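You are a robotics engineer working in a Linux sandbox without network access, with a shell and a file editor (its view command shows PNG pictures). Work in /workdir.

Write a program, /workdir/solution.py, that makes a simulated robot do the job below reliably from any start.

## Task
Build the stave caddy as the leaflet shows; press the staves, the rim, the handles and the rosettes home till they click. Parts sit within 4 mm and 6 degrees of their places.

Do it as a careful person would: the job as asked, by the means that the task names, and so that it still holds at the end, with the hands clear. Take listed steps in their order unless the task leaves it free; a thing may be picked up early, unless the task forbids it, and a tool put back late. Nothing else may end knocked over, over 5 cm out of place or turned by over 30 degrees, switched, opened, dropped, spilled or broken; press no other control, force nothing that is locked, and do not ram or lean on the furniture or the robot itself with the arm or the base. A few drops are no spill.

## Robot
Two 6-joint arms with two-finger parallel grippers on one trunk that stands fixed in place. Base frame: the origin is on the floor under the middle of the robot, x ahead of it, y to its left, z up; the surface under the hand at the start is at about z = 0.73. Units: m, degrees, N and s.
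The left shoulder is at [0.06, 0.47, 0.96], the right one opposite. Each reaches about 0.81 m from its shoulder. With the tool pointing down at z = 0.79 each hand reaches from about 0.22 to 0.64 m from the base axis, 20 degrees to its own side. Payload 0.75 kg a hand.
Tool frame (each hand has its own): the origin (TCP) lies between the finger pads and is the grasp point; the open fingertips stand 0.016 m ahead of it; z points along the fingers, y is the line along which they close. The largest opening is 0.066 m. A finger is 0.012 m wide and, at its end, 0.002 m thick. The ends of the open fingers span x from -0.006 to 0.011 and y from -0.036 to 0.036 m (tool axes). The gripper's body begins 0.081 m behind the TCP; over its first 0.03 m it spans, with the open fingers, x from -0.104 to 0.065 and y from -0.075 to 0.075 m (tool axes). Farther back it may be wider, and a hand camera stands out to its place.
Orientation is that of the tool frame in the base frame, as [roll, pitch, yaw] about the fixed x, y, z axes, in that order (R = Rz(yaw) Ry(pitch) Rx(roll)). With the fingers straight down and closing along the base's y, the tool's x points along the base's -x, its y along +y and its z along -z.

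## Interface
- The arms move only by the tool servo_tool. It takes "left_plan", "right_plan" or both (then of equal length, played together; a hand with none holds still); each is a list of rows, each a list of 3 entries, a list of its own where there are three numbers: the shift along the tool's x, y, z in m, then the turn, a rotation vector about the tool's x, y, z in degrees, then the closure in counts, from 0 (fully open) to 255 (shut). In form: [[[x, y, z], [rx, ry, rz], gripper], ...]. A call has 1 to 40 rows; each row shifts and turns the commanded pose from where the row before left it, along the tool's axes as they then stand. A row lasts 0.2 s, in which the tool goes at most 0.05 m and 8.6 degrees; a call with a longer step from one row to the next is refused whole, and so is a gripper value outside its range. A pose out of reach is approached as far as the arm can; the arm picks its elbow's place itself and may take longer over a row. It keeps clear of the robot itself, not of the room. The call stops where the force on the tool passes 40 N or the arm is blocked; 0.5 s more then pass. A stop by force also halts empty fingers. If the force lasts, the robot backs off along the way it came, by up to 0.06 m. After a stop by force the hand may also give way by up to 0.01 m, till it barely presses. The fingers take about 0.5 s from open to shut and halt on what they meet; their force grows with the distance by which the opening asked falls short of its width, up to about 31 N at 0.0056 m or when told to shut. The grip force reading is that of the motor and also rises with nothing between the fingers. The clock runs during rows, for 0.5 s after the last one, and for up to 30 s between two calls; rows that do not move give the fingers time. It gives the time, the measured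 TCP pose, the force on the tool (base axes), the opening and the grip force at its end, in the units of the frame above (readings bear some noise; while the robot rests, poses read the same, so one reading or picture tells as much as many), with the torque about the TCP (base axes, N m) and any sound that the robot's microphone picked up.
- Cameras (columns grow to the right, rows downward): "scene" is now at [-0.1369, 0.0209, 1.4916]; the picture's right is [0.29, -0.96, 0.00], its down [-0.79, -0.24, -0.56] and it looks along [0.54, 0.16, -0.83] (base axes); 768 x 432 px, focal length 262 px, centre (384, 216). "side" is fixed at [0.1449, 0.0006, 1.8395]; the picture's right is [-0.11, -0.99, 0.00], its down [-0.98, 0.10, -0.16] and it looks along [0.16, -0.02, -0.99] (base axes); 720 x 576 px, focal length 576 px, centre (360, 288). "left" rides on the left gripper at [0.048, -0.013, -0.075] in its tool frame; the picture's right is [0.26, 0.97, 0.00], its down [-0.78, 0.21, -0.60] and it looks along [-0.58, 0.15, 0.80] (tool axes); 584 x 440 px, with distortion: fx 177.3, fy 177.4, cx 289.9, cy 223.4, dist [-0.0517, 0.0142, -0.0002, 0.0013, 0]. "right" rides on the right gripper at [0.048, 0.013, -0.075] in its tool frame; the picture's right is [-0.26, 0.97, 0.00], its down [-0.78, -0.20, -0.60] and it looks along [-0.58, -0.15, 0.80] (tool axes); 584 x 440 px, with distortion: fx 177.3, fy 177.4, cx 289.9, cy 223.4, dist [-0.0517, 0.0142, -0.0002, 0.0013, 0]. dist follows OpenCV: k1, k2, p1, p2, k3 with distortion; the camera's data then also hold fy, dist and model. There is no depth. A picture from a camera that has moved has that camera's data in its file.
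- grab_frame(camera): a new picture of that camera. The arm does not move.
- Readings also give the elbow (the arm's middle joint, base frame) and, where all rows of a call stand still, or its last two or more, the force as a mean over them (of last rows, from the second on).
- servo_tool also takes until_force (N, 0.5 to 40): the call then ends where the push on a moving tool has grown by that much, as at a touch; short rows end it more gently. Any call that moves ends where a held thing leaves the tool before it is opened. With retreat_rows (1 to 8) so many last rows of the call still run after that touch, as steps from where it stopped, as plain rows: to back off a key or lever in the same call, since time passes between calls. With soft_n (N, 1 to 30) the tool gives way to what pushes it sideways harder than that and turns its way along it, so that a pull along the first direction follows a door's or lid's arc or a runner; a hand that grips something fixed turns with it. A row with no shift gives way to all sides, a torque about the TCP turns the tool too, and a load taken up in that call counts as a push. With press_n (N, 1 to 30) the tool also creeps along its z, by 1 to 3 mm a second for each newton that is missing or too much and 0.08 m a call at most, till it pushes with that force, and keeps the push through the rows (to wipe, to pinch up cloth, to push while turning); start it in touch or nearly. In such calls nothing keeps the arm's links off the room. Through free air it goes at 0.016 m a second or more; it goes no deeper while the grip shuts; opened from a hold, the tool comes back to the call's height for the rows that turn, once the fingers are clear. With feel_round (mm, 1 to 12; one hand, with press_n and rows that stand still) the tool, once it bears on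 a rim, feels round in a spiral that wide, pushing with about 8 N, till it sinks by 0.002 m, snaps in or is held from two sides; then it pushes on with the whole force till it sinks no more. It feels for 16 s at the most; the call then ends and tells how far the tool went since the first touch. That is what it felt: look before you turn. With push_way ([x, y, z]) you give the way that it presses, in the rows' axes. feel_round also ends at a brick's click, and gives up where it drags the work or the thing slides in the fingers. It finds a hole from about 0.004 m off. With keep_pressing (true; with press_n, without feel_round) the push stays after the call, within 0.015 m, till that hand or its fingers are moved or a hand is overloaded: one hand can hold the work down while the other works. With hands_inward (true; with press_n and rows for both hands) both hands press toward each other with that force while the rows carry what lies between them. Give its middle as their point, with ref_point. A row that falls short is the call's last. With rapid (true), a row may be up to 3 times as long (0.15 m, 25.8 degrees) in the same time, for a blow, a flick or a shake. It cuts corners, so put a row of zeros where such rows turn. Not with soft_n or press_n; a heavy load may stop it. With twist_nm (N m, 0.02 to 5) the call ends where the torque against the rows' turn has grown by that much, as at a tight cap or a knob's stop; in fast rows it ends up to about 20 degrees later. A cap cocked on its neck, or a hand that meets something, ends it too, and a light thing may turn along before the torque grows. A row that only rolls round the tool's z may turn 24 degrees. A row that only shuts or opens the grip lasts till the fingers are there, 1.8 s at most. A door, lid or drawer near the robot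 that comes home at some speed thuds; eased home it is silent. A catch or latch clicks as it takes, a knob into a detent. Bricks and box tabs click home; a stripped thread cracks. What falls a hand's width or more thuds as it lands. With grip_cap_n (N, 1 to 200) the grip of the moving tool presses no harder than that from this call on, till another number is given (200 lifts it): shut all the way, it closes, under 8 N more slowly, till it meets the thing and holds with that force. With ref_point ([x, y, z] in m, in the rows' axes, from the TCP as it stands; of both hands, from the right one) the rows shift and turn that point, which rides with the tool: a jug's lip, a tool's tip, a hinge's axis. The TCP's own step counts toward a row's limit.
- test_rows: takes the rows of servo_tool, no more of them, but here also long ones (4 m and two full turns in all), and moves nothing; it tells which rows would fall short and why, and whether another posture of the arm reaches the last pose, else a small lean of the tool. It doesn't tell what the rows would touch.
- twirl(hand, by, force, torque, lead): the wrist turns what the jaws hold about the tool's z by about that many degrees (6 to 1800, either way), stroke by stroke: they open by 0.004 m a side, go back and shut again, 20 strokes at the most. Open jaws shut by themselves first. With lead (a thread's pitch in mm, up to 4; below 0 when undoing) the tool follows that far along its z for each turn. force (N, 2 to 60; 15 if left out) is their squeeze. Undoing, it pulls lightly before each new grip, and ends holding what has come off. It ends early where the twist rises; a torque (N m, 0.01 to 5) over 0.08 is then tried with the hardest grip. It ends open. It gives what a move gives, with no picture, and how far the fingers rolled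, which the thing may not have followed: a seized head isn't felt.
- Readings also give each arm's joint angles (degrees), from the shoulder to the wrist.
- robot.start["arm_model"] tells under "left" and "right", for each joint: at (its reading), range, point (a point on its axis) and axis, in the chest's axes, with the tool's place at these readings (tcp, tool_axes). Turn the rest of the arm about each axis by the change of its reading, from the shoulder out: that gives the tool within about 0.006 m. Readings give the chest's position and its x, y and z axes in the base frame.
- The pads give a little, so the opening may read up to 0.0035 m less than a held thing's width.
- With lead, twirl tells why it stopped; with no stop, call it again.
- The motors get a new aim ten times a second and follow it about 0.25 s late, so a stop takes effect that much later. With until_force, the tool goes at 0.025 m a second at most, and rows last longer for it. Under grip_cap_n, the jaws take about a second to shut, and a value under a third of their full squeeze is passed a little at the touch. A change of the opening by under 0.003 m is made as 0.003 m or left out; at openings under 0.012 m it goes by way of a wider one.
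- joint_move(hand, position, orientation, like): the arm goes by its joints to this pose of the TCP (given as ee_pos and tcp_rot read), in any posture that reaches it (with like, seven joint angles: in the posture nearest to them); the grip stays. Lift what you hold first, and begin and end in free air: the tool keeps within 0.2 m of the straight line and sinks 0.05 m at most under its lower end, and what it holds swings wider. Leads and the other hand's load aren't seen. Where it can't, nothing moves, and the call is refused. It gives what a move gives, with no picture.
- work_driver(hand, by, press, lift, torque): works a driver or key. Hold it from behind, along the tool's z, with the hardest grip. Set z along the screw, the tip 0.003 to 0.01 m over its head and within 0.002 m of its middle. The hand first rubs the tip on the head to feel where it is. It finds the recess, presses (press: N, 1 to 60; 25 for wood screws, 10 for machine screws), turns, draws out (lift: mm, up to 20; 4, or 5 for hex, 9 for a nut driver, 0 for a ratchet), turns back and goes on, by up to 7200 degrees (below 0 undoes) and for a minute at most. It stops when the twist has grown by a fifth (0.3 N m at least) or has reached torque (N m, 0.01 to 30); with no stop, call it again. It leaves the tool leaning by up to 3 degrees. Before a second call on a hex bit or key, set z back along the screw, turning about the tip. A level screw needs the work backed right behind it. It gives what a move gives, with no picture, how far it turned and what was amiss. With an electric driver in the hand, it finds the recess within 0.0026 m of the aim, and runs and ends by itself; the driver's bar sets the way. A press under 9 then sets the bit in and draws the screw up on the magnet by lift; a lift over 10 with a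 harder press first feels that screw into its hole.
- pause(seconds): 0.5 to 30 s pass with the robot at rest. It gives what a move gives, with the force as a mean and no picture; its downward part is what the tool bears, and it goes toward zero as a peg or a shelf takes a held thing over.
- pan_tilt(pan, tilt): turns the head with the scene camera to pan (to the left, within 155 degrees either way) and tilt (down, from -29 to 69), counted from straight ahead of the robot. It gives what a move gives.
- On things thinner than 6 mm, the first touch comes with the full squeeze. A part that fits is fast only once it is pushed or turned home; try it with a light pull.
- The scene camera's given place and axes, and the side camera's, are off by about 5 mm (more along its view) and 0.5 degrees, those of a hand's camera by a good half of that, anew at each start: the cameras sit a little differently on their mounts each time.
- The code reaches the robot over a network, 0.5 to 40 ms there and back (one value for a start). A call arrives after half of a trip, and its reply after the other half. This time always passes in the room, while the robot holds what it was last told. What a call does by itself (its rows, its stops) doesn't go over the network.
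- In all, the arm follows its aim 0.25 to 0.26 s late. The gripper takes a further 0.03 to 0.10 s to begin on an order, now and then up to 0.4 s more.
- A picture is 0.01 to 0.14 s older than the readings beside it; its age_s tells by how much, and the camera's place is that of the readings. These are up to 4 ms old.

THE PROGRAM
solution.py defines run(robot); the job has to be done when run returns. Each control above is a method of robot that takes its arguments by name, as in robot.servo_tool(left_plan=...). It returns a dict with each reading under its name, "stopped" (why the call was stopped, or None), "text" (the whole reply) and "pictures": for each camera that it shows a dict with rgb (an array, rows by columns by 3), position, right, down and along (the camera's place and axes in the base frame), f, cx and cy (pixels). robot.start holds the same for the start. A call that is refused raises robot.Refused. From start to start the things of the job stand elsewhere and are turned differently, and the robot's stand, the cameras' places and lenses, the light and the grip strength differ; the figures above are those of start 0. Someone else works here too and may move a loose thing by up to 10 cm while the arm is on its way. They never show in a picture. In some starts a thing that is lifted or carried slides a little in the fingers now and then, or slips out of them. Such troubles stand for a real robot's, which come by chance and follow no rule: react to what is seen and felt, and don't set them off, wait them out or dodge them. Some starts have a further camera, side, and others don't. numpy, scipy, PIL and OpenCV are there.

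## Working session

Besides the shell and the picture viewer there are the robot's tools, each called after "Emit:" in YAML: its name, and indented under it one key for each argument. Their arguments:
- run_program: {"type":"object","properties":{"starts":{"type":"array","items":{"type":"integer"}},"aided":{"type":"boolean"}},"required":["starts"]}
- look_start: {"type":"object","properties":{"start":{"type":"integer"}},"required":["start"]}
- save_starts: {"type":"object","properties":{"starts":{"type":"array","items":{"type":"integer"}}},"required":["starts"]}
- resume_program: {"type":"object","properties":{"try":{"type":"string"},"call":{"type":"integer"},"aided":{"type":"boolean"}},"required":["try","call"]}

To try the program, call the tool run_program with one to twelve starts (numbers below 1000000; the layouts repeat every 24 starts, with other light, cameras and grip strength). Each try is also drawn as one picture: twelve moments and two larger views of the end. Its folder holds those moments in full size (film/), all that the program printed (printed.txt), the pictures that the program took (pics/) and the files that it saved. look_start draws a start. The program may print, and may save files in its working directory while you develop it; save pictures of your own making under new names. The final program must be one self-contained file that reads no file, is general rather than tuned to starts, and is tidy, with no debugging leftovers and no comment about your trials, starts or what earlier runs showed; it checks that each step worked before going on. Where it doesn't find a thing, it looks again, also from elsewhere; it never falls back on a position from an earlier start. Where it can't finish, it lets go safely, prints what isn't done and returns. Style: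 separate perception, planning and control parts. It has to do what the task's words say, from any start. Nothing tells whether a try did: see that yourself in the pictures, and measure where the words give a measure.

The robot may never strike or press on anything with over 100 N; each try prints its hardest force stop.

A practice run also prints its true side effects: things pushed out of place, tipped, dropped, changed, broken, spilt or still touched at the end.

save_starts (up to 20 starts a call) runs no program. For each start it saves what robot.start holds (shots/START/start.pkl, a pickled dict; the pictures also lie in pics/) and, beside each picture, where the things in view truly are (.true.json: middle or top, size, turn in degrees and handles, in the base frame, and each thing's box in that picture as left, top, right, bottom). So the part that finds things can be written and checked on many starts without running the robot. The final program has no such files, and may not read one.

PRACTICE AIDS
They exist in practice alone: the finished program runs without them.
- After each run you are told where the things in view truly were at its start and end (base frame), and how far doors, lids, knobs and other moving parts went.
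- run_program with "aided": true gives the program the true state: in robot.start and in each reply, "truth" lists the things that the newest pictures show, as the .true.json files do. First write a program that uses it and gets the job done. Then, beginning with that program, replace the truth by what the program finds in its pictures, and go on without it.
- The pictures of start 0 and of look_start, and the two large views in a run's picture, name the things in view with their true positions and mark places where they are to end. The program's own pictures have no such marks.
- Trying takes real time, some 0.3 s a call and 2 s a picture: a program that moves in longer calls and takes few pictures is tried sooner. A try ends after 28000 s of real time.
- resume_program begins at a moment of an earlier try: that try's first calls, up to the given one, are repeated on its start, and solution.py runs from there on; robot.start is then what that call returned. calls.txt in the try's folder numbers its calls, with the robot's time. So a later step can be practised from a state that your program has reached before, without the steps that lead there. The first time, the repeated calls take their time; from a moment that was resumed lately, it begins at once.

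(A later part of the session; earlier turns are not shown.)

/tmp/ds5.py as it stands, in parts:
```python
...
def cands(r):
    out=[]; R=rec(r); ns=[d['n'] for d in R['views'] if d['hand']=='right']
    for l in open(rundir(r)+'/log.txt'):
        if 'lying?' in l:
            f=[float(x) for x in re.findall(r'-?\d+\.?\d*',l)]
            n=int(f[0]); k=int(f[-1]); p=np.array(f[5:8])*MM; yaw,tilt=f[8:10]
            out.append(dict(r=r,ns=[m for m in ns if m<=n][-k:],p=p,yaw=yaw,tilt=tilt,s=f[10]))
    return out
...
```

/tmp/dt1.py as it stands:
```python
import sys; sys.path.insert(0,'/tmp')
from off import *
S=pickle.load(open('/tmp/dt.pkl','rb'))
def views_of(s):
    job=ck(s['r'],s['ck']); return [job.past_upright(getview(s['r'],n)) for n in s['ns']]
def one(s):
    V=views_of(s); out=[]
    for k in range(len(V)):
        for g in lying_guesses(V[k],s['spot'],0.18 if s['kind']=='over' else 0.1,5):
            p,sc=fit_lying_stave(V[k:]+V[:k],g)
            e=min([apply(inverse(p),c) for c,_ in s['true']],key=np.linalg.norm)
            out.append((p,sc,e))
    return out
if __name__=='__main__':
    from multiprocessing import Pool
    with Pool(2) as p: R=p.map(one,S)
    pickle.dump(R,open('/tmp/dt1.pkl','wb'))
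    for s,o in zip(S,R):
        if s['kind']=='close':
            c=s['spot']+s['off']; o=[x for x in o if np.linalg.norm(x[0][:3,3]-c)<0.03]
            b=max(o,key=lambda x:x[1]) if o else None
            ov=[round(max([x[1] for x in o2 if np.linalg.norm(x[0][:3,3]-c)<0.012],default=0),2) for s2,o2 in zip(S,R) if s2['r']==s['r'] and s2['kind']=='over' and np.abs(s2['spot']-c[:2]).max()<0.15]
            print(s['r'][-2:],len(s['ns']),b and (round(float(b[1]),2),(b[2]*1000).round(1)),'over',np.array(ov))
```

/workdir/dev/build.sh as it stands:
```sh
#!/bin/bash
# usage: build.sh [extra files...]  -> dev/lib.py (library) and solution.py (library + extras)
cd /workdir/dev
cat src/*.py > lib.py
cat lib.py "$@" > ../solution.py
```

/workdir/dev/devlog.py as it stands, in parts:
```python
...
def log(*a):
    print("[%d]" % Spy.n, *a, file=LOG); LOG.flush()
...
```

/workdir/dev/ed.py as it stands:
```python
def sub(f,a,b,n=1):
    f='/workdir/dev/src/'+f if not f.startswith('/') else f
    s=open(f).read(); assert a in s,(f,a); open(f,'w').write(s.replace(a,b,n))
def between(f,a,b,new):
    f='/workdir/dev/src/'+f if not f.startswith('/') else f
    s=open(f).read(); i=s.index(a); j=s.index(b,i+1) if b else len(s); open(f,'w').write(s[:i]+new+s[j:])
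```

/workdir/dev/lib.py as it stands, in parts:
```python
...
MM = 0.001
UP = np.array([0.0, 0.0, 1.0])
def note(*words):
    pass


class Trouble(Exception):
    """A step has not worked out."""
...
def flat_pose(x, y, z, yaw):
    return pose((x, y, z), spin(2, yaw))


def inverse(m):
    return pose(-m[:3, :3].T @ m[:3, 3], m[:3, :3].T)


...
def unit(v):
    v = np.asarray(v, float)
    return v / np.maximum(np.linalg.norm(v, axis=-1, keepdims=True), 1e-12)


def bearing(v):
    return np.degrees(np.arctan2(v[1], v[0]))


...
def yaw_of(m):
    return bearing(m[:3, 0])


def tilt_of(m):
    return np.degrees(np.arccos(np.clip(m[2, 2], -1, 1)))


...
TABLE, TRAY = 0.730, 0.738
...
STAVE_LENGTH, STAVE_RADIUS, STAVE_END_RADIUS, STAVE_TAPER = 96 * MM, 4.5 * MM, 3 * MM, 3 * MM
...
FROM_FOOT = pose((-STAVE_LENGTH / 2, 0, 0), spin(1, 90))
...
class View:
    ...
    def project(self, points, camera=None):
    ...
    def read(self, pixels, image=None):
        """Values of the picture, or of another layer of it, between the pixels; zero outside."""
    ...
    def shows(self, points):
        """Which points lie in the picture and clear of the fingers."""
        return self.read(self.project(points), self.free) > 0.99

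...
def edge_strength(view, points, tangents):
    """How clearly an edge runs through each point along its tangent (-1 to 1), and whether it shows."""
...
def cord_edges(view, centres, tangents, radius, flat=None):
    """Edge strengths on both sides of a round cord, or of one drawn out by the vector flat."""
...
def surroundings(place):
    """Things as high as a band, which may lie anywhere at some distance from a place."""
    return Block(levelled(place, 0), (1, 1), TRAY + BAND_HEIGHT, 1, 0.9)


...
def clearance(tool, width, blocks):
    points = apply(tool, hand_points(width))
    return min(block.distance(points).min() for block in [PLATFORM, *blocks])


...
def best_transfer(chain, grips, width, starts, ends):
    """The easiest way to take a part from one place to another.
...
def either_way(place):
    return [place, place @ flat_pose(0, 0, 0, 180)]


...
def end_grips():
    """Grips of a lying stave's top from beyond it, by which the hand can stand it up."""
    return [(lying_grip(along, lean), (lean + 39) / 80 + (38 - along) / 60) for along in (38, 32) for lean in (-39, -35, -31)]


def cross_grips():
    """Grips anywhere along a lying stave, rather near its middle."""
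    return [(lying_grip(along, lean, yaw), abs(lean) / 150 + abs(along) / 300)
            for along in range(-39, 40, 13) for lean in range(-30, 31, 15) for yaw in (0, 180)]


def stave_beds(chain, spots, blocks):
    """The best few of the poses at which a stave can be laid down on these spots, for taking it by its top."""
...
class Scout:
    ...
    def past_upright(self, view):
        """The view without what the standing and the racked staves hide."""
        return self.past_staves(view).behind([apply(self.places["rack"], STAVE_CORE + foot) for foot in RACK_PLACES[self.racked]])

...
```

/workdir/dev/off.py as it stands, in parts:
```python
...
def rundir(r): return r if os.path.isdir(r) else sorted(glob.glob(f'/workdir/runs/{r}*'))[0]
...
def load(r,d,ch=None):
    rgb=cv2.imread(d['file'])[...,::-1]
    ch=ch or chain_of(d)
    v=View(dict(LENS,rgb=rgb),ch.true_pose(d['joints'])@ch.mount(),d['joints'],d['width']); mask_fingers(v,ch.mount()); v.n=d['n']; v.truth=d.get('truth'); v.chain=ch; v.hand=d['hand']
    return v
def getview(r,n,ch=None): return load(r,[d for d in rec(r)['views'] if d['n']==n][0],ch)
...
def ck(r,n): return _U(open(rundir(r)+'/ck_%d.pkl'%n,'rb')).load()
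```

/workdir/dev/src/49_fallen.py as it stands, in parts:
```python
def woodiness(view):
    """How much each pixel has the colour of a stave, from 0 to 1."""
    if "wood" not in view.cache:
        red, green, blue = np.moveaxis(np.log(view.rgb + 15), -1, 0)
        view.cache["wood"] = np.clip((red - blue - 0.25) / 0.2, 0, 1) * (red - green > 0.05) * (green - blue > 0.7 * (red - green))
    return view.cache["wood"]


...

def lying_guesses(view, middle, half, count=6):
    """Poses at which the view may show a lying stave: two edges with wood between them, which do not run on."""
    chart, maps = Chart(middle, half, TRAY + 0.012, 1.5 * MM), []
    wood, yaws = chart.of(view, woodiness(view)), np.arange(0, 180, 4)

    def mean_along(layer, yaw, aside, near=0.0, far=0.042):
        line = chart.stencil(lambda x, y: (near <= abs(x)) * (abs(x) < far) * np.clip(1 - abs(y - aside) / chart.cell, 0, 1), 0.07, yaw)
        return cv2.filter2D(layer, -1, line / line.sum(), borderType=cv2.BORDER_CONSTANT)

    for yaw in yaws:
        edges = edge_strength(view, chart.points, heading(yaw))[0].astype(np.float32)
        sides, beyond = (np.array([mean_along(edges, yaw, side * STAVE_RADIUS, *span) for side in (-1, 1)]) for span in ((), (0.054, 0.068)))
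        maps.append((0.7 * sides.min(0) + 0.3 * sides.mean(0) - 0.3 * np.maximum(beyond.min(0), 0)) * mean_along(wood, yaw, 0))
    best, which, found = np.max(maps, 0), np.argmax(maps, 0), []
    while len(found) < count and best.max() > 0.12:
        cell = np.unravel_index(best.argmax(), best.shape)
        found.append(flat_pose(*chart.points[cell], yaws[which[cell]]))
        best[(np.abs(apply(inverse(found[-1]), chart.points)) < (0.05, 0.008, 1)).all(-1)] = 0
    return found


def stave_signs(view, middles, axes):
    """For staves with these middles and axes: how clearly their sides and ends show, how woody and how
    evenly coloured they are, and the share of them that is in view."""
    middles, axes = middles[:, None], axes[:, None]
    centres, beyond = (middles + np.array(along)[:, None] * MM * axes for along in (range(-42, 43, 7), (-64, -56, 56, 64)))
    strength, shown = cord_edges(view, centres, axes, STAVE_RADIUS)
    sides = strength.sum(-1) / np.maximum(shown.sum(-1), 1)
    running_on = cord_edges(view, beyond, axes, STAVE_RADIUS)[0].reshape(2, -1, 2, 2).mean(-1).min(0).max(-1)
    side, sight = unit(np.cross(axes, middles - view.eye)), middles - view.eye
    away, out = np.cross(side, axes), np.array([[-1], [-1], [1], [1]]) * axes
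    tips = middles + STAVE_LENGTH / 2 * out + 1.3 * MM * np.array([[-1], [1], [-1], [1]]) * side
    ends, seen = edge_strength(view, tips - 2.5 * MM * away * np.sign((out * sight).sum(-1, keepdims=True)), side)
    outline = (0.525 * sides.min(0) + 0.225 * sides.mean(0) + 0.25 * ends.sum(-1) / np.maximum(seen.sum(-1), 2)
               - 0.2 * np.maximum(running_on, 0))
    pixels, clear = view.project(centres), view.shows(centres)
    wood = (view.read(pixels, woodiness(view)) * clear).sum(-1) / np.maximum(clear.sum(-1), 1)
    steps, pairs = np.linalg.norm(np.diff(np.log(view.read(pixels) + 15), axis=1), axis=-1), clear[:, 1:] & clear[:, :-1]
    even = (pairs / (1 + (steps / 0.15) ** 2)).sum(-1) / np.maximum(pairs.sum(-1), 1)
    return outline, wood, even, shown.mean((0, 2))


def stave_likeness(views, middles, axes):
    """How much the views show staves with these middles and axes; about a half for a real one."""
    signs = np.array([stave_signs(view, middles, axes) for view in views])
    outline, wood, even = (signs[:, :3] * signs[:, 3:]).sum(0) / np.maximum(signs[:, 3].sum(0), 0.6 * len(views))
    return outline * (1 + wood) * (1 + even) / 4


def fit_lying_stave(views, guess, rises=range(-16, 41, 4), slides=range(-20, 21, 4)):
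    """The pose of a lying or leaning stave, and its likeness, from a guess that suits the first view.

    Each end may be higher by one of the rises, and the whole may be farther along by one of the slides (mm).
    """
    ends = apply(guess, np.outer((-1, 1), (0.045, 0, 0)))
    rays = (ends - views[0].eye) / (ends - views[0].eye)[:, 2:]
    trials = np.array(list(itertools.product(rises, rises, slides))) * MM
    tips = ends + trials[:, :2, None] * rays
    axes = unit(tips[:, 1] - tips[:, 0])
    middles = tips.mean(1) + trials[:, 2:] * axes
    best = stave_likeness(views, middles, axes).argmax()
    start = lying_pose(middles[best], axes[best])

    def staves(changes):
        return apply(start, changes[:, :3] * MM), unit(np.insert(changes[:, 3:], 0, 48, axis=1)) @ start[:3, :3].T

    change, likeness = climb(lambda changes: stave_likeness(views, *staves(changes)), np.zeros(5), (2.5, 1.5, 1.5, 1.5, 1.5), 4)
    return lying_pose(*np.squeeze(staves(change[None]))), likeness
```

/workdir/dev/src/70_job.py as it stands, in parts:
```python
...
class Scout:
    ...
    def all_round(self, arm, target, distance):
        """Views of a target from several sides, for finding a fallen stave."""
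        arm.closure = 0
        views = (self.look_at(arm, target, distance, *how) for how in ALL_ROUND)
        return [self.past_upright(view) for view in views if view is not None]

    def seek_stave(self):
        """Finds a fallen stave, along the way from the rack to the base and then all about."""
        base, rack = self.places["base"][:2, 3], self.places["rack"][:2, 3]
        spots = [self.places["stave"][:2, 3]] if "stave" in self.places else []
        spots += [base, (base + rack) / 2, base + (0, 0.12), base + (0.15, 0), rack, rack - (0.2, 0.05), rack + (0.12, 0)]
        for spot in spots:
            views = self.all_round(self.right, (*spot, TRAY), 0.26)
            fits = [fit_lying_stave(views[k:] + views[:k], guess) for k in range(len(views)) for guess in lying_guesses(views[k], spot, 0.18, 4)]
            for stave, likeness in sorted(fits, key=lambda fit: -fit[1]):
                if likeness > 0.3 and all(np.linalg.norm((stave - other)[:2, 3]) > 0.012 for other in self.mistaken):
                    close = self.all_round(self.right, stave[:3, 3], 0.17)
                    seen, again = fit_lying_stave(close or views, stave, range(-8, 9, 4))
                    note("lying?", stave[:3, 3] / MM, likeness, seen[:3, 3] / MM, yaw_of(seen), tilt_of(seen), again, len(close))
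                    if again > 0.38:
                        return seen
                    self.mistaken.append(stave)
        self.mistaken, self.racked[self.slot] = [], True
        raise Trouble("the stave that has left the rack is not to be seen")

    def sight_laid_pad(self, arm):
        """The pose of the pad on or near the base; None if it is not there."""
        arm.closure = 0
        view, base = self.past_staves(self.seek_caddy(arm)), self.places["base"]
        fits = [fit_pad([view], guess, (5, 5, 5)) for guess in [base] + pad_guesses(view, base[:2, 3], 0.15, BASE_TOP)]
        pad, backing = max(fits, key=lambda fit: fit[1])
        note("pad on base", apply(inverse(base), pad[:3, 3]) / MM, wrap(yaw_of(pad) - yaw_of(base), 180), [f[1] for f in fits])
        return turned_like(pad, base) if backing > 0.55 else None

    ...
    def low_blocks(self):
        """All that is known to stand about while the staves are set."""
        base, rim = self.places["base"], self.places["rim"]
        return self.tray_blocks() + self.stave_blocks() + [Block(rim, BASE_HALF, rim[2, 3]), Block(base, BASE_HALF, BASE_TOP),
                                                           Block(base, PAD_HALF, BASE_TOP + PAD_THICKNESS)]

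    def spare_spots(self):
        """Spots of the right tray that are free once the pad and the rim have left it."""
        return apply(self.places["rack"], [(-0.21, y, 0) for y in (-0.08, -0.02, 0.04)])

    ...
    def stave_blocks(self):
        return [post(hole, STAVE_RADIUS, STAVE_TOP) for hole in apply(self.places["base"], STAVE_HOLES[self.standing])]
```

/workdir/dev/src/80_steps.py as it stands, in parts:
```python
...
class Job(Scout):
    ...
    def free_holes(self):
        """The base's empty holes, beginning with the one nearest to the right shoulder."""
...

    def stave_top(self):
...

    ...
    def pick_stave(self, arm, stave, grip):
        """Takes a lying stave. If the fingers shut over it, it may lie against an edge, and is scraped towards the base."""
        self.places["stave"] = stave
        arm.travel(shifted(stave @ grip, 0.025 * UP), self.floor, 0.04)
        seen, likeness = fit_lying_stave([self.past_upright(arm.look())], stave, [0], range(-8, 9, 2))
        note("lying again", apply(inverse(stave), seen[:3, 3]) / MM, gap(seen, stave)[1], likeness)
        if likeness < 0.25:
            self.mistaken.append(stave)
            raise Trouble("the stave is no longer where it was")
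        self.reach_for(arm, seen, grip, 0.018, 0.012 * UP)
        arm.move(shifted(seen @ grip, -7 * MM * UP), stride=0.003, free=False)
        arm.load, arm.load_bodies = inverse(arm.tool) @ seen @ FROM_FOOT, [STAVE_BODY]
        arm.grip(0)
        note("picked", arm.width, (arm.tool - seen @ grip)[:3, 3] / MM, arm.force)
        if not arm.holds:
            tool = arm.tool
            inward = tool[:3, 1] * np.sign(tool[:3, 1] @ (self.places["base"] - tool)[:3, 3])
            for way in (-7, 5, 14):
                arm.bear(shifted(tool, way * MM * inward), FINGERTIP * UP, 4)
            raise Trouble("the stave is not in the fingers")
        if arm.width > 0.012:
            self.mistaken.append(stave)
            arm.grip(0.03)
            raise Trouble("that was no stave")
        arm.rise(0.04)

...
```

View /workdir/v/a.png

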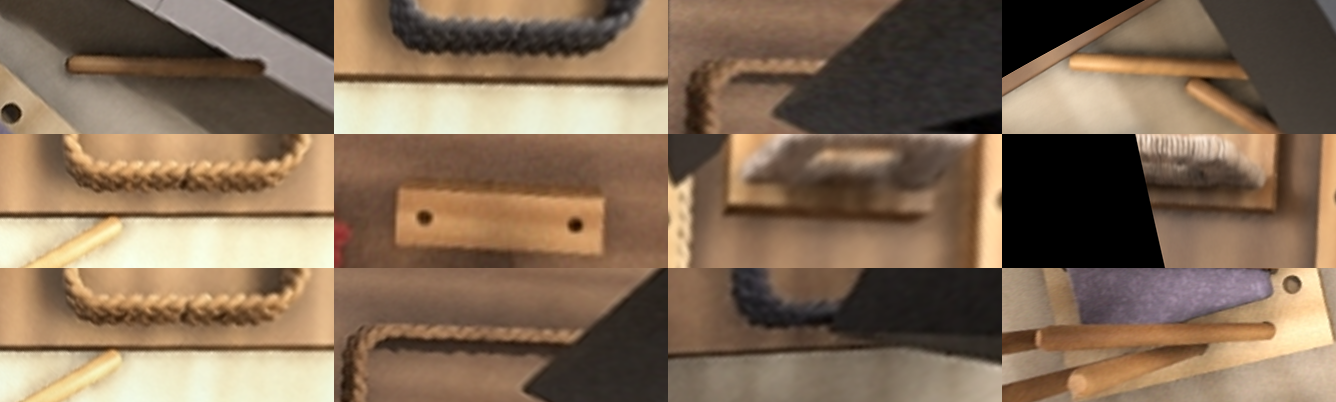

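```bash
cd /workdir/dev; cat > /tmp/e.py <<'EOF'
from ed import *
between('49_fallen.py','def stave_signs(','def fit_lying_stave(','''def stave_signs(view, middles, axes):
    """Signs, each from 0 to 1, that staves have these middles and axes, and the share of each stave that is in view."""
    middles, axes = middles[:, None], axes[:, None]
    centres = middles + np.r_[-53, -42:43:7, 53][:, None] * MM * axes
    sight, clear = middles - view.eye, view.shows(centres)
    side = unit(np.cross(axes, sight))
    core, left, right = (np.log(view.read(view.project(centres + aside * MM * side)) + 15) for aside in (0, -3.3, 3.3))
    steps, pairs = np.linalg.norm(np.diff(core, axis=1), axis=-1), clear[:, 1:] & clear[:, :-1]

    def mean(values, shown=clear[:, 1:-1]):
        return (values * shown).sum(-1) / np.maximum(shown.sum(-1), 1)

    sides = mean(*cord_edges(view, centres[:, 1:-1], axes, STAVE_RADIUS))
    out = np.array([[-1], [-1], [1], [1]]) * axes
    tips = middles + STAVE_LENGTH / 2 * out + 1.3 * MM * np.array([[-1], [1], [-1], [1]]) * side
    tips -= 2.5 * MM * np.cross(side, axes) * np.sign((out * sight).sum(-1, keepdims=True))
    outline = 0.6 * sides.min(0) + 0.2 * sides.mean(0) + 0.2 * mean(*edge_strength(view, tips, side))
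    wood = mean(view.read(view.project(centres[:, 1:-1]), woodiness(view)))
    rounded = mean(np.clip((core - (left + right) / 2).mean(-1)[:, 1:-1] / 0.12 + 0.3, 0, 1))
    even = mean(1 / (1 + (steps[:, 1:-1] / 0.15) ** 2), pairs[:, 1:-1])
    ending = np.where(pairs[:, [0, -1]], np.minimum(steps[:, [0, -1]] / 0.3, 1), 0.5).min(1)
    return outline, wood, rounded, even, ending, clear[:, 1:-1].mean(1)


def stave_likeness(views, middles, axes):
    """How much the views show staves with these middles and axes; about 0.4 for a real one."""
    signs = np.array([stave_signs(view, middles, axes) for view in views])
    shares = signs[:, -1:]
    outline, *others = (signs[:, :-1] * shares).sum(0) / np.maximum(shares.sum(0), 0.6 * len(views))
    return outline * np.prod(0.3 + 0.7 * np.array(others), 0)


''')
sub('49_fallen.py','''np.clip((red - blue - 0.25) / 0.2, 0, 1) * (red - green > 0.05) * (green - blue > 0.7 * (red - green))''','''np.clip((red - blue - 0.25) / 0.2, 0, 1) * np.clip((2 * green - red - blue) / 0.08 + 0.8, 0, 1)''')
EOF
./py /tmp/e.py; ./build.sh; cat >> /tmp/dt1.py <<'EOF'
    T=[x[1] for o in R for x in o if np.linalg.norm(x[2])<0.006]
    Fa=[(round(float(x[1]),2),s['r'][-2:],s['kind'][0],len(s['ns']),(x[0][:3,3]*1000).round().tolist()) for s,o in zip(S,R) for x in o if np.linalg.norm(x[2][1:])>0.012 or abs(x[2][0])>0.09]
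    print(len(T),np.percentile(T,[3,10,25,50]),np.percentile([f[0] for f in Fa],[50,90,97,99]),sorted(Fa)[-8:])
    from ds5 import cands
    out=[]
    for c in cands('061')[:14]+cands('062')[:24]:
        job=ck(c['r'],int(glob.glob(rundir(c['r'])+'/ck_*')[0].split('_')[-1][:-4])); V=[job.past_upright(getview(c['r'],n)) for n in c['ns']]
        p,sc=fit_lying_stave(V,flat_pose(*c['p'],c['yaw']),range(-8,9,4))
        if sc>0.12: out.append((round(float(sc),2),(p[:2,3]*1000).round().tolist()))
    print(sorted(out))
EOF
time ./py /tmp/dt1.py; grep -h "closed" ../runs/050_*/log.txt | awk '{print $3}' | sort | uniq -c | sort -rn | head -5
```

```text
45 4 (0.25, array([-3.6, -1.7, -1.6])) over [0.23 0.  ]
45 4 (0.3, array([-1.8, -0.8, -1.6])) over [0.21 0.   0.28]
45 4 (0.4, array([-0.3,  0.1, -3.2])) over [0.4  0.31]
47 4 (0.14, array([-2.4, -0.8, -3.5])) over [0.21 0.   0.  ]
47 4 (0.28, array([-2.2,  1.8, -0.2])) over [0.28 0.32 0.33]
47 4 (0.36, array([-0.2, -0.4, -0.5])) over [0.33 0.34 0.25 0.28]
49 4 (0.32, array([ 0.7, -0.6, -2.3])) over [0.25 0.34 0.26]
49 2 (0.19, array([ 17. ,   0.7, -18.3])) over [0]
49 1 (0.24, array([28. ,  2.8, -9.7])) over [0 0]
51 4 (0.24, array([0.8, 0.3, 0.9])) over [0.18 0.34 0.   0.  ]
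51 4 (0.37, array([-0.5,  0.1, -1.4])) over [0.31 0.28]
51 3 (0.33, array([-0.3,  0.9, -0.1])) over [0.35 0.  ]
52 4 (0.35, array([-0.2, -0.2, -1.7])) over [0.26 0.34 0.  ]
52 4 (0.4, array([ 0.4,  0. , -0.6])) over [0.34 0.41 0.29]
54 4 (0.11, array([ 3.6,  1.7, 15.1])) over [0 0]
54 3 (0.49, array([-1.1,  0.4, -0.9])) over [0.4  0.39]
54 4 (0.21, array([1.5, 1.6, 1.1])) over [0.19 0.15]
54 4 (0.36, array([ 0.3, -0.1, -1.1])) over [0.39 0.37 0.  ]
58 4 (0.31, array([1.2, 0.2, 0.1])) over [0.32 0.33 0.27 0.35]
62 4 (0.41, array([-1.9, -0.7, -3. ])) over [0.33 0.42 0.27]
62 1 (0.44, array([-0.4, -1. ,  0.5])) over [0.39 0.34]
244 [0.13 0.2  0.26 0.32] [0.07 0.13 0.16 0.18] [(0.19, '49', 'c', 2, [220.0, -66.0, 749.0]), (0.19, '54', 'o', 4, [429.0, -345.0, 740.0]), (0.19, '54', 'o', 4, [429.0, -345.0, 741.0]), (0.2, '52', 'o', 4, [463.0, -314.0, 743.0]), (0.2, '58', 'o', 4, [431.0, -288.0, 749.0]), (0.21, '49', 'o', 3, [480.0, 253.0, 743.0]), (0.21, '58', 'o', 4, [431.0, -289.0, 751.0]), (0.22, '54', 'o', 4, [440.0, -343.0, 751.0])]
[(0.13, [344.0, 237.0]), (0.14, [401.0, 22.0]), (0.15, [301.0, -44.0]), (0.15, [488.0, 261.0]), (0.16, [477.0, -221.0]), (0.17, [296.0, 158.0]), (0.17, [385.0, -282.0]), (0.17, [397.0, 246.0]), (0.17, [487.0, 258.0]), (0.17, [487.0, 259.0]), (0.17, [491.0, 262.0]), (0.18, [297.0, 200.0]), (0.18, [399.0, 248.0]), (0.19, [293.0, 154.0]), (0.2, [325.0, 156.0]), (0.25, [473.0, 169.0]), (0.26, [251.0, 116.0]), (0.28, [250.0, 117.0])]
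     74 0.007
     50 0.008
     16 0.006
     15 0.024
      7 0.022
real	4m1.767s
user	7m17.527s
sys	0m3.957s
```

```bash
cd /workdir/dev; cat > /tmp/e.py <<'EOF'
from ed import *
between('70_job.py','    def seek_stave(self):','    def sight_laid_pad(','''    def seek_stave(self):
        """Finds a fallen stave, along the way from the rack to the base and then all about.

        What looks like one is looked at closely; if nothing is clear, the likeliest is taken.
        """
        base, rack, checked = self.places["base"][:2, 3], self.places["rack"][:2, 3], []
        spots = [self.places["stave"][:2, 3]] if "stave" in self.places else []
        spots += [base, (base + rack) / 2, base + (0, 0.12), base + (0.15, 0), rack, rack - (0.2, 0.05), rack + (0.12, 0)]
        for spot in spots:
            views = self.all_round(self.right, (*spot, TRAY), 0.26)
            fits = [fit_lying_stave(views[k:] + views[:k], guess) for k in range(len(views))
                    for guess in lying_guesses(views[k], spot, 0.18)]
            for stave, likeness in sorted(fits, key=lambda fit: -fit[1]):
                others = self.mistaken + [fit[0] for fit in checked]
                if likeness > 0.17 and all(np.linalg.norm((stave - other)[:2, 3]) > 0.015 for other in others):
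                    close = self.all_round(self.right, stave[:3, 3], 0.17)
                    checked.append(fit_lying_stave(close + views * (len(close) < 3), stave, range(-8, 9, 4)))
                    note("lying?", stave[:3, 3] / MM, likeness, checked[-1][0][:3, 3] / MM, yaw_of(checked[-1][0]), tilt_of(checked[-1][0]), checked[-1][1], len(close))
                    if checked[-1][1] > 0.27:
                        return checked[-1][0]
        stave, likeness = max(checked, key=lambda fit: fit[1], default=(None, 0))
        if likeness < 0.13:
            self.mistaken, self.racked[self.slot] = [], True
            raise Trouble("the stave that has left the rack is not to be seen")
        return stave

''')
sub('49_fallen.py','def lying_guesses(view, middle, half, count=6):','def lying_guesses(view, middle, half, count=5):')
sub('80_steps.py','''        if likeness < 0.25:
            self.mistaken.append(stave)
            raise Trouble("the stave is no longer where it was")''','''        if likeness < 0.1:
            self.mistaken.append(stave)
            raise Trouble("the stave is no longer where it was")''')
sub('80_steps.py','''        if arm.width > 0.012:''','''        if not 5.7 * MM < arm.width < 12 * MM:''')
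EOF
./py /tmp/e.py; ./build.sh; cat > /tmp/dt5.py <<'EOF'
import sys; sys.path.insert(0,'/tmp')
from dt1 import *
R=pickle.load(open('/tmp/dt1.pkl','rb'))
def one(a):
    s,o=a; c=s['spot']+s['off']; o=[x for x in o if np.linalg.norm(x[0][:3,3]-c)<0.03]
    stave=max(o,key=lambda x:x[1])[0]; self=ck(s['r'],s['ck']); arm=self.right; t0=time.time()
    self.hole = self.free_holes()[0]
    foot, blocks = self.stave_top() - STAVE_LENGTH * UP, self.low_blocks() + [surroundings(stave)]
    ends = [flat_pose(*foot, bearing(foot - arm.chain.shoulder) + turn) @ inverse(FROM_FOOT) for turn in range(-60, 61, 10)]
    easy, grip, st, _ = best_transfer(arm.chain, end_grips(), 0.02, (either_way(stave), blocks, 0.1), (ends, self.stave_blocks(), 0.11))
    out='%s %s tilt %2.0f direct %5.2f'%(s['r'][-2:],(stave[:3,3]*1000).round(),tilt_of(stave),easy)
    for arm, spots, price in (self.right, self.spare_spots(), 0), (self.left, [self.clearing], 0.3):
        B=stave_beds(self.right.chain, spots, self.low_blocks())
        beds = [way for bed in B for way in either_way(bed)]
        easy, grip, _, bed = best_transfer(arm.chain, cross_grips(), 0.018, ([stave], blocks, 0.1), (beds, self.low_blocks(), 0.06))
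        d=best_transfer(self.right.chain, end_grips(), 0.02, (either_way(bed), self.low_blocks()+[surroundings(bed)], 0.1), (ends, self.stave_blocks(), 0.11))[0]
        out+=' | %s %5.2f clear %4.1f lean %2.0f bed %s then %.2f'%(arm.name[0],easy,clearance(stave@grip,0.018,blocks)*1000,180-tilt_of(grip),(bed[:2,3]*1000).round(),d)
    return out+' %.0fs'%(time.time()-t0)
from multiprocessing import Pool
with Pool(2) as p:
    for r in p.imap(one,[(s,o) for s,o in zip(S,R) if s['kind']=='close']): print(r)
EOF
./py /tmp/dt5.py
```

```text
45 [ 457. -239.  757.] tilt  8 direct -0.66 | r  0.77 clear  4.9 lean  0 bed [ 389. -411.] then 0.80 | l -0.64 clear  4.9 lean  0 bed [526. -19.] then 0.45 1s
45 [433. -29. 756.] tilt 27 direct  0.02 | r  0.11 clear  1.8 lean 30 bed [ 389. -411.] then 0.80 | l -0.58 clear  5.8 lean  0 bed [526. -19.] then 0.45 1s
45 [343. -22. 769.] tilt  1 direct  0.20 | r  0.83 clear  8.0 lean  0 bed [ 389. -411.] then 0.80 | l -0.51 clear  2.6 lean  0 bed [526. -19.] then 0.45 1s
47 [ 464. -273.  759.] tilt  7 direct -0.84 | r -0.13 clear -0.2 lean 15 bed [ 390. -440.] then 0.85 | l -0.83 clear -2.4 lean  0 bed [520. -40.] then 0.15 1s
47 [486. -12. 735.] tilt  4 direct  0.34 | r  0.29 clear  2.6 lean 15 bed [ 390. -440.] then 0.85 | l -0.58 clear 17.6 lean  0 bed [520. -40.] then 0.15 1s
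47 [432. -62. 753.] tilt 23 direct  0.89 | r  0.70 clear  5.1 lean 15 bed [ 390. -440.] then 0.85 | l -0.57 clear  8.8 lean  0 bed [520. -40.] then 0.15 1s
49 [394. -51. 741.] tilt  4 direct -0.54 | r  0.77 clear  6.1 lean 15 bed [ 249. -319.] then 0.59 | l  0.21 clear  9.3 lean 30 bed [480.   8.] then 0.38 1s
49 [220. -66. 749.] tilt 11 direct -1.10 | r  0.81 clear  7.6 lean 15 bed [ 249. -319.] then 0.59 | l -0.58 clear -1.5 lean  0 bed [480.   8.] then 0.38 1s
49 [189. -13. 758.] tilt 33 direct -1.56 | r -2.12 clear -14.4 lean 30 bed [ 249. -319.] then 0.59 | l -2.16 clear -14.9 lean 30 bed [480.   8.] then 0.38 1s
51 [ 367. -119.  755.] tilt  1 direct -0.85 | r  0.64 clear  4.5 lean  0 bed [ 298. -237.] then 0.82 | l -0.35 clear  4.7 lean 30 bed [480.  18.] then 0.41 1s
51 [290. -33. 759.] tilt 20 direct  0.68 | r  0.98 clear 10.1 lean  0 bed [ 298. -237.] then 0.82 | l  0.75 clear  6.6 lean 30 bed [480.  18.] then 0.41 1s
51 [254.  24. 757.] tilt 31 direct  0.90 | r  0.71 clear  8.9 lean 30 bed [ 297. -297.] then 0.82 | l  0.73 clear  8.9 lean 30 bed [480.  18.] then 0.41 1s
52 [420. -60. 751.] tilt 19 direct  0.37 | r  0.84 clear 11.3 lean 15 bed [ 372. -326.] then 0.84 | l -0.56 clear  7.3 lean  0 bed [520. -10.] then -0.40 1s
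52 [467. -75. 736.] tilt  0 direct  0.44 | r  0.92 clear 15.0 lean  0 bed [ 372. -326.] then 0.84 | l -0.55 clear 13.9 lean  0 bed [520. -10.] then -0.40 1s
54 [318.   9. 772.] tilt 31 direct -0.21 | r  0.02 clear  0.3 lean 15 bed [ 336. -355.] then 0.83 | l -0.19 clear -0.7 lean 30 bed [480. -20.] then -0.19 1s
54 [246.  86. 735.] tilt  0 direct -0.67 | r -0.19 clear -0.6 lean 15 bed [ 336. -355.] then 0.83 | l  0.72 clear 23.7 lean 30 bed [480. -20.] then -0.19 1s
54 [ 507. -192.  756.] tilt  0 direct -0.53 | r  0.72 clear  4.3 lean  0 bed [ 336. -355.] then 0.83 | l -0.65 clear  4.3 lean  0 bed [480. -20.] then -0.19 1s
54 [300. -22. 767.] tilt  0 direct  0.15 | r  0.82 clear  5.7 lean  0 bed [ 336. -355.] then 0.83 | l  0.47 clear  4.1 lean 15 bed [480. -20.] then -0.19 1s
58 [377.  -1. 754.] tilt 27 direct -0.27 | r  0.66 clear  5.8 lean 15 bed [ 327. -308.] then 0.67 | l  0.26 clear  2.8 lean 30 bed [480.   5.] then -0.01 1s
62 [ 443. -139.  737.] tilt  2 direct -0.44 | r  0.98 clear 16.6 lean  0 bed [ 299. -335.] then 0.76 | l -0.56 clear 16.6 lean  0 bed [480. -21.] then 0.42 1s
62 [202.  69. 734.] tilt  1 direct -1.21 | r -1.84 clear -13.0 lean 15 bed [ 301. -395.] then 0.76 | l -1.85 clear -13.0 lean 15 bed [480. -21.] then 0.42 1s
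```

```bash
cd /workdir/dev && ls && wc -l src/* && cat build.sh && cat e20.py && cat x7.py && cat devlog.py
```

```text
an2.py
an3.py
an4.py
an5.py
an6.py
an7.py
an8.py
an9.py
b1.pkl
b1.py
b2.pkl
b2.py
b3.py
b4.pkl
b4.py
b4.txt
b5.py
b6.py
b7.py
build.sh
cal1.pkl
cal1.py
cal2.py
cal3.pkl
cal3.py
cal4.py
ch_006_start0.pkl
ch_006_start3.pkl
ckname.py
devlog.py
e1.py
e10.py
e11.py
e12.py
e13.py
e14.py
e15.py
e16.py
e2.py
e20.py
e21.py
e22.py
e23.py
e24.py
e3.py
e4.py
e5.py
e6.py
e7.py
e8.py
e9.py
ed.py
fing.pkl
fing.py
fing2.py
geo.py
h1.py
h10.py
h11.py
h2.py
h3.py
h4.py
h5.py
h6.py
h7.py
h8.py
h9.py
hb.pkl
hb.py
k1.py
lib.py
m1.py
m2.py
m3.py
m4.py
m5.py
m6.py
m7.py
mont.py
mres.sh
multi.py
off.py
p1.py
p2.py
p3.py
pd.py
pd2.py
plot.py
py
q.py
r1.py
r2.pkl
r2.py
r3.py
r39.py
r39b.py
r39c.py
r39d.py
r39e.py
r39f.py
r39g.py
r39h.py
r4.py
r5.py
res.sh
ro1.py
ro2.py
ro3.py
ro4.py
ro5.py
ro6.py
ro7.py
ro8.py
ro9.py
s1.pkl
s1.py
s2.py
s3.py
s4.py
src
src_046
src_060
t.py
t1.py
t2.py
t3.py
t4.py
t5.py
t6.py
t7.py
t8.py
t9.npy
t9.py
tb.py
views.py
vp.py
x2.py
x3.py
x4.py
x5.py
x6.py
x7.py
x8.py
x_base.py
   121 src/00_head.py
    60 src/05_kit.py
    80 src/10_robot.py
   190 src/20_view.py
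   105 src/30_holes.py
    39 src/35_calib.py
   196 src/40_edges.py
    23 src/41_table.py
    83 src/42_staves.py
    47 src/43_pad.py
   162 src/44_bands.py
    51 src/46_rim.py
   146 src/47_handle.py
    36 src/48_caddy.py
    87 src/49_fallen.py
   234 src/50_control.py
   292 src/60_plan.py
   325 src/70_job.py
   522 src/80_steps.py
   192 src/82_top.py
    16 src/90_run.py
  3007 total
#!/bin/bash
# usage: build.sh [extra files...]  -> dev/lib.py (library) and solution.py (library + extras)
cd /workdir/dev
cat src/*.py > lib.py
cat lib.py "$@" > ../solution.py
_sits = Job.band_sits
def band_sits(self, arm):
    r = _sits(self, arm)
    on = [t for t in things("band") if np.linalg.norm(t["centre"][:2] - self.places["base"][:2, 3]) < 0.04]
    if on or Spy.truth:
        good = len(on) == self.layers + 1 and all(t["tilt"] < 4 for t in on) and max(t["centre"][2] for t in on) < self.layer_height(1)
        log("TRUTH", r, good, [(t["centre"], t["yaw"], t["tilt"]) for t in on[-1:]] if not good else "")
        if not good and len(on) > self.layers: checkpoint(self, "hung"); raise RuntimeError("hung")
    return r
Job.band_sits = band_sits
_ck = checkpoint
def checkpoint(job, tag):
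    if tag == "low": job.left.look()
    else: _ck(job, tag)
_back = Job.back_off
def back_off(self, arm):
    _back(self, arm); checkpoint(self, "trouble")
Job.back_off = back_off
_lay = Job.lay_pad
def lay_pad(self): checkpoint(self, "centred"); _lay(self); checkpoint(self, "pad")
Job.lay_pad = lay_pad
_rim = Job.fit_on_rim
def fit_on_rim(self): _rim(self); checkpoint(self, "rim")
Job.fit_on_rim = fit_on_rim
TRIES = 7
run = guarded(run)

DROP = [None]
_rows_to = Arm.rows_to
def rows_to(self, aim, eased):
    rows = _rows_to(self, aim, eased)
    if DROP[0] is not None and self.closure == 255:
        for row in rows:
            DROP[0] -= 1
            if DROP[0] < 0: row[2] = 190
        if DROP[0] < 0:
            log("DROPPING at", self.command[:3, 3]); DROP[0] = None; self.closure = 190
    return rows
Arm.rows_to = rows_to
def lying(): return [(t["centre"], t["yaw"], t["tilt"]) for t in things("stave") if t["centre"][2] < 0.78 or t["tilt"] > 5]
_seek = Job.seek_stave
def seek_stave(self):
    checkpoint(self, "seek")
    try: return _seek(self)
    finally:
        b = things("base"); log("TRUTH lying", lying(), "offset", b and self.places["base"][:2, 3] - b[0]["centre"][:2])
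Job.seek_stave = seek_stave
def lost(job):
    job.__dict__.setdefault("clearing", np.array([*job.places["base"][:2, 3] + (0.17, 0), TABLE]))
    job.slot = np.flatnonzero(~job.racked)[-1]; job.hole = job.free_holes()[-1]
    job.persist(job.right, job.take_stave, job.put_stave, job.stave_sits); job.mind_pad(job.right)
def inject(job, seed, slots):
    rng = np.random.default_rng(seed); done = set(); _put = Job.put_stave; _push = Job.push_home
    def put_stave(self, arm):
        if self.slot in slots and self.slot not in done:
            done.add(self.slot); DROP[0] = int(rng.integers(2, 26))
        try: _put(self, arm)
        finally: DROP[0] = None
    Job.put_stave = put_stave

# ---------------- development harness (not part of the final program) ----------------
import pickle, time, os, traceback
np.set_printoptions(suppress=True, linewidth=200, precision=2)
LOG = open("log.txt", "w")
REC = dict(calls=[], views=[], notes=[])
def log(*a):
    print("[%d]" % Spy.n, *a, file=LOG); LOG.flush()
class Spy:
    n = 0
    truth = {}
    def __init__(self, robot):
        self.r = robot; self.start = robot.start; self.Refused = robot.Refused
        Spy.truth = robot.start.get("truth"); Spy.last_truth = Spy.truth
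    def __getattr__(self, name):
        def call(**kw):
            r = getattr(self.r, name)(**kw); Spy.n += 1
            if r.get("truth") and name == "grab_frame": Spy.last_truth = r["truth"]
            REC["calls"].append((Spy.n, name, {k: v for k, v in kw.items() if not k.endswith("_plan")}, {k: v for k, v in r.items() if k not in ("pictures",)}))
            extra = [l for l in r.get("text", "").split("\n") if l and not l.startswith(("left_", "right_", "time_s", "chest", "head pan", "right joints", "left joints", "stops so far")) and l.strip()]
            if name != "grab_frame" and extra: log("   >>", " | ".join(extra)[:300])
            return r
        return call
_look, _send = Arm.look, Arm.send
def look(self, *a, **k):
    v = _look(self, *a, **k); v.n = Spy.n; v.truth = Spy.last_truth
    REC["views"].append(dict(n=Spy.n, hand=self.name, joints=v.joints, width=v.width, camera=v.camera, offsets=self.chain.offsets.copy(), mount=self.chain.mount_error.copy(), truth=Spy.last_truth))
    return v
def send(self, aims, *a, **k):
    try: _send(self, aims, *a, **k)
    finally: REC["notes"].append(("send", Spy.n, self.name, np.array(aims), self.aim.copy(), self.joints.copy(), self.goal.copy(), self.trail.copy(), self.trails.copy(), None, self.force.copy(), self.width))
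Arm.look, Arm.send = look, send
def save_rec(): pickle.dump(REC, open("rec.pkl", "wb"))
def things(name, truth=None): return [t for t in (truth or Spy.last_truth or []) if name in t["name"]]

def checkpoint(job, tag):
    log("checkpoint", tag)
    if tag != "ready": job = copy.copy(job); job.table_views = []; job.records = []; job.outlines = {}
    class P(pickle.Pickler):
        def persistent_id(self, o): return "robot" if isinstance(o, Spy) else None
        def reducer_override(self, o):
            if isinstance(o, View): return (View.__new__, (View,), {k: ({} if k == "cache" else v.astype(np.uint8) if k in ("rgb", "free") else v) for k, v in o.__dict__.items()})
            return NotImplemented
    import sys, types
    m = sys.modules.setdefault(__name__, types.ModuleType(__name__)); m.__dict__.update({k: v for k, v in globals().items() if isinstance(v, type)})
    with open("ck_%d.pkl" % Spy.n, "wb") as f: P(f).dump(job)
def restore(robot, path):
    class U(pickle.Unpickler):
        def persistent_load(self, i): return robot
        def find_class(self, m, n): return globals()[n] if n in globals() and isinstance(globals()[n], type) and not m.startswith(("numpy", "scipy")) else super().find_class(m, n)
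    Spy.n = int(path.split("_")[-1][:-4])
    job = U(open(path, "rb")).load()
    for _, v in getattr(job, "table_views", []): v.rgb, v.free = v.rgb.astype(np.float32), v.free.astype(np.float32)
    fresh = Job(robot)
    for o, f in ((job, fresh), (job.left, fresh.left), (job.right, fresh.right)):
        for k, v in f.__dict__.items(): o.__dict__.setdefault(k, v)
    return job

def state(a, tag=""):
    T = a.tool; r = a.reply
    log(tag, "p", T[:3, 3] * 1000, "err", (T - a.target)[:3, 3] * 1000, "F", a.force, "w", round(a.width * 1000, 1), "side", a.side_push[:2])
def observe(arm, c, d=0.2, z=0.83):
    out = bearing(c - arm.chain.shoulder)
    for lean in range(70, 0, -3):
        T = pose(np.array([c[0], c[1], z]) - d * heading(out), hand_down(out, lean))
        if arm.chain.margin(T) > 0: break
    log("observer lean", lean)
    arm.move(shifted(T, [0, 0, 0.05]), T)
def guarded(f):
    def run(robot):
        robot = Spy(robot)
        try: f(robot)
        except SystemError: log('END')
        except Exception:
            log(traceback.format_exc()); print(traceback.format_exc()[-120:])
        finally: save_rec()
    return run
def note(*w): log(*[round(float(x), 3) if isinstance(x, (float, np.floating)) else np.array(x) if isinstance(x, list) else x for x in w])
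```

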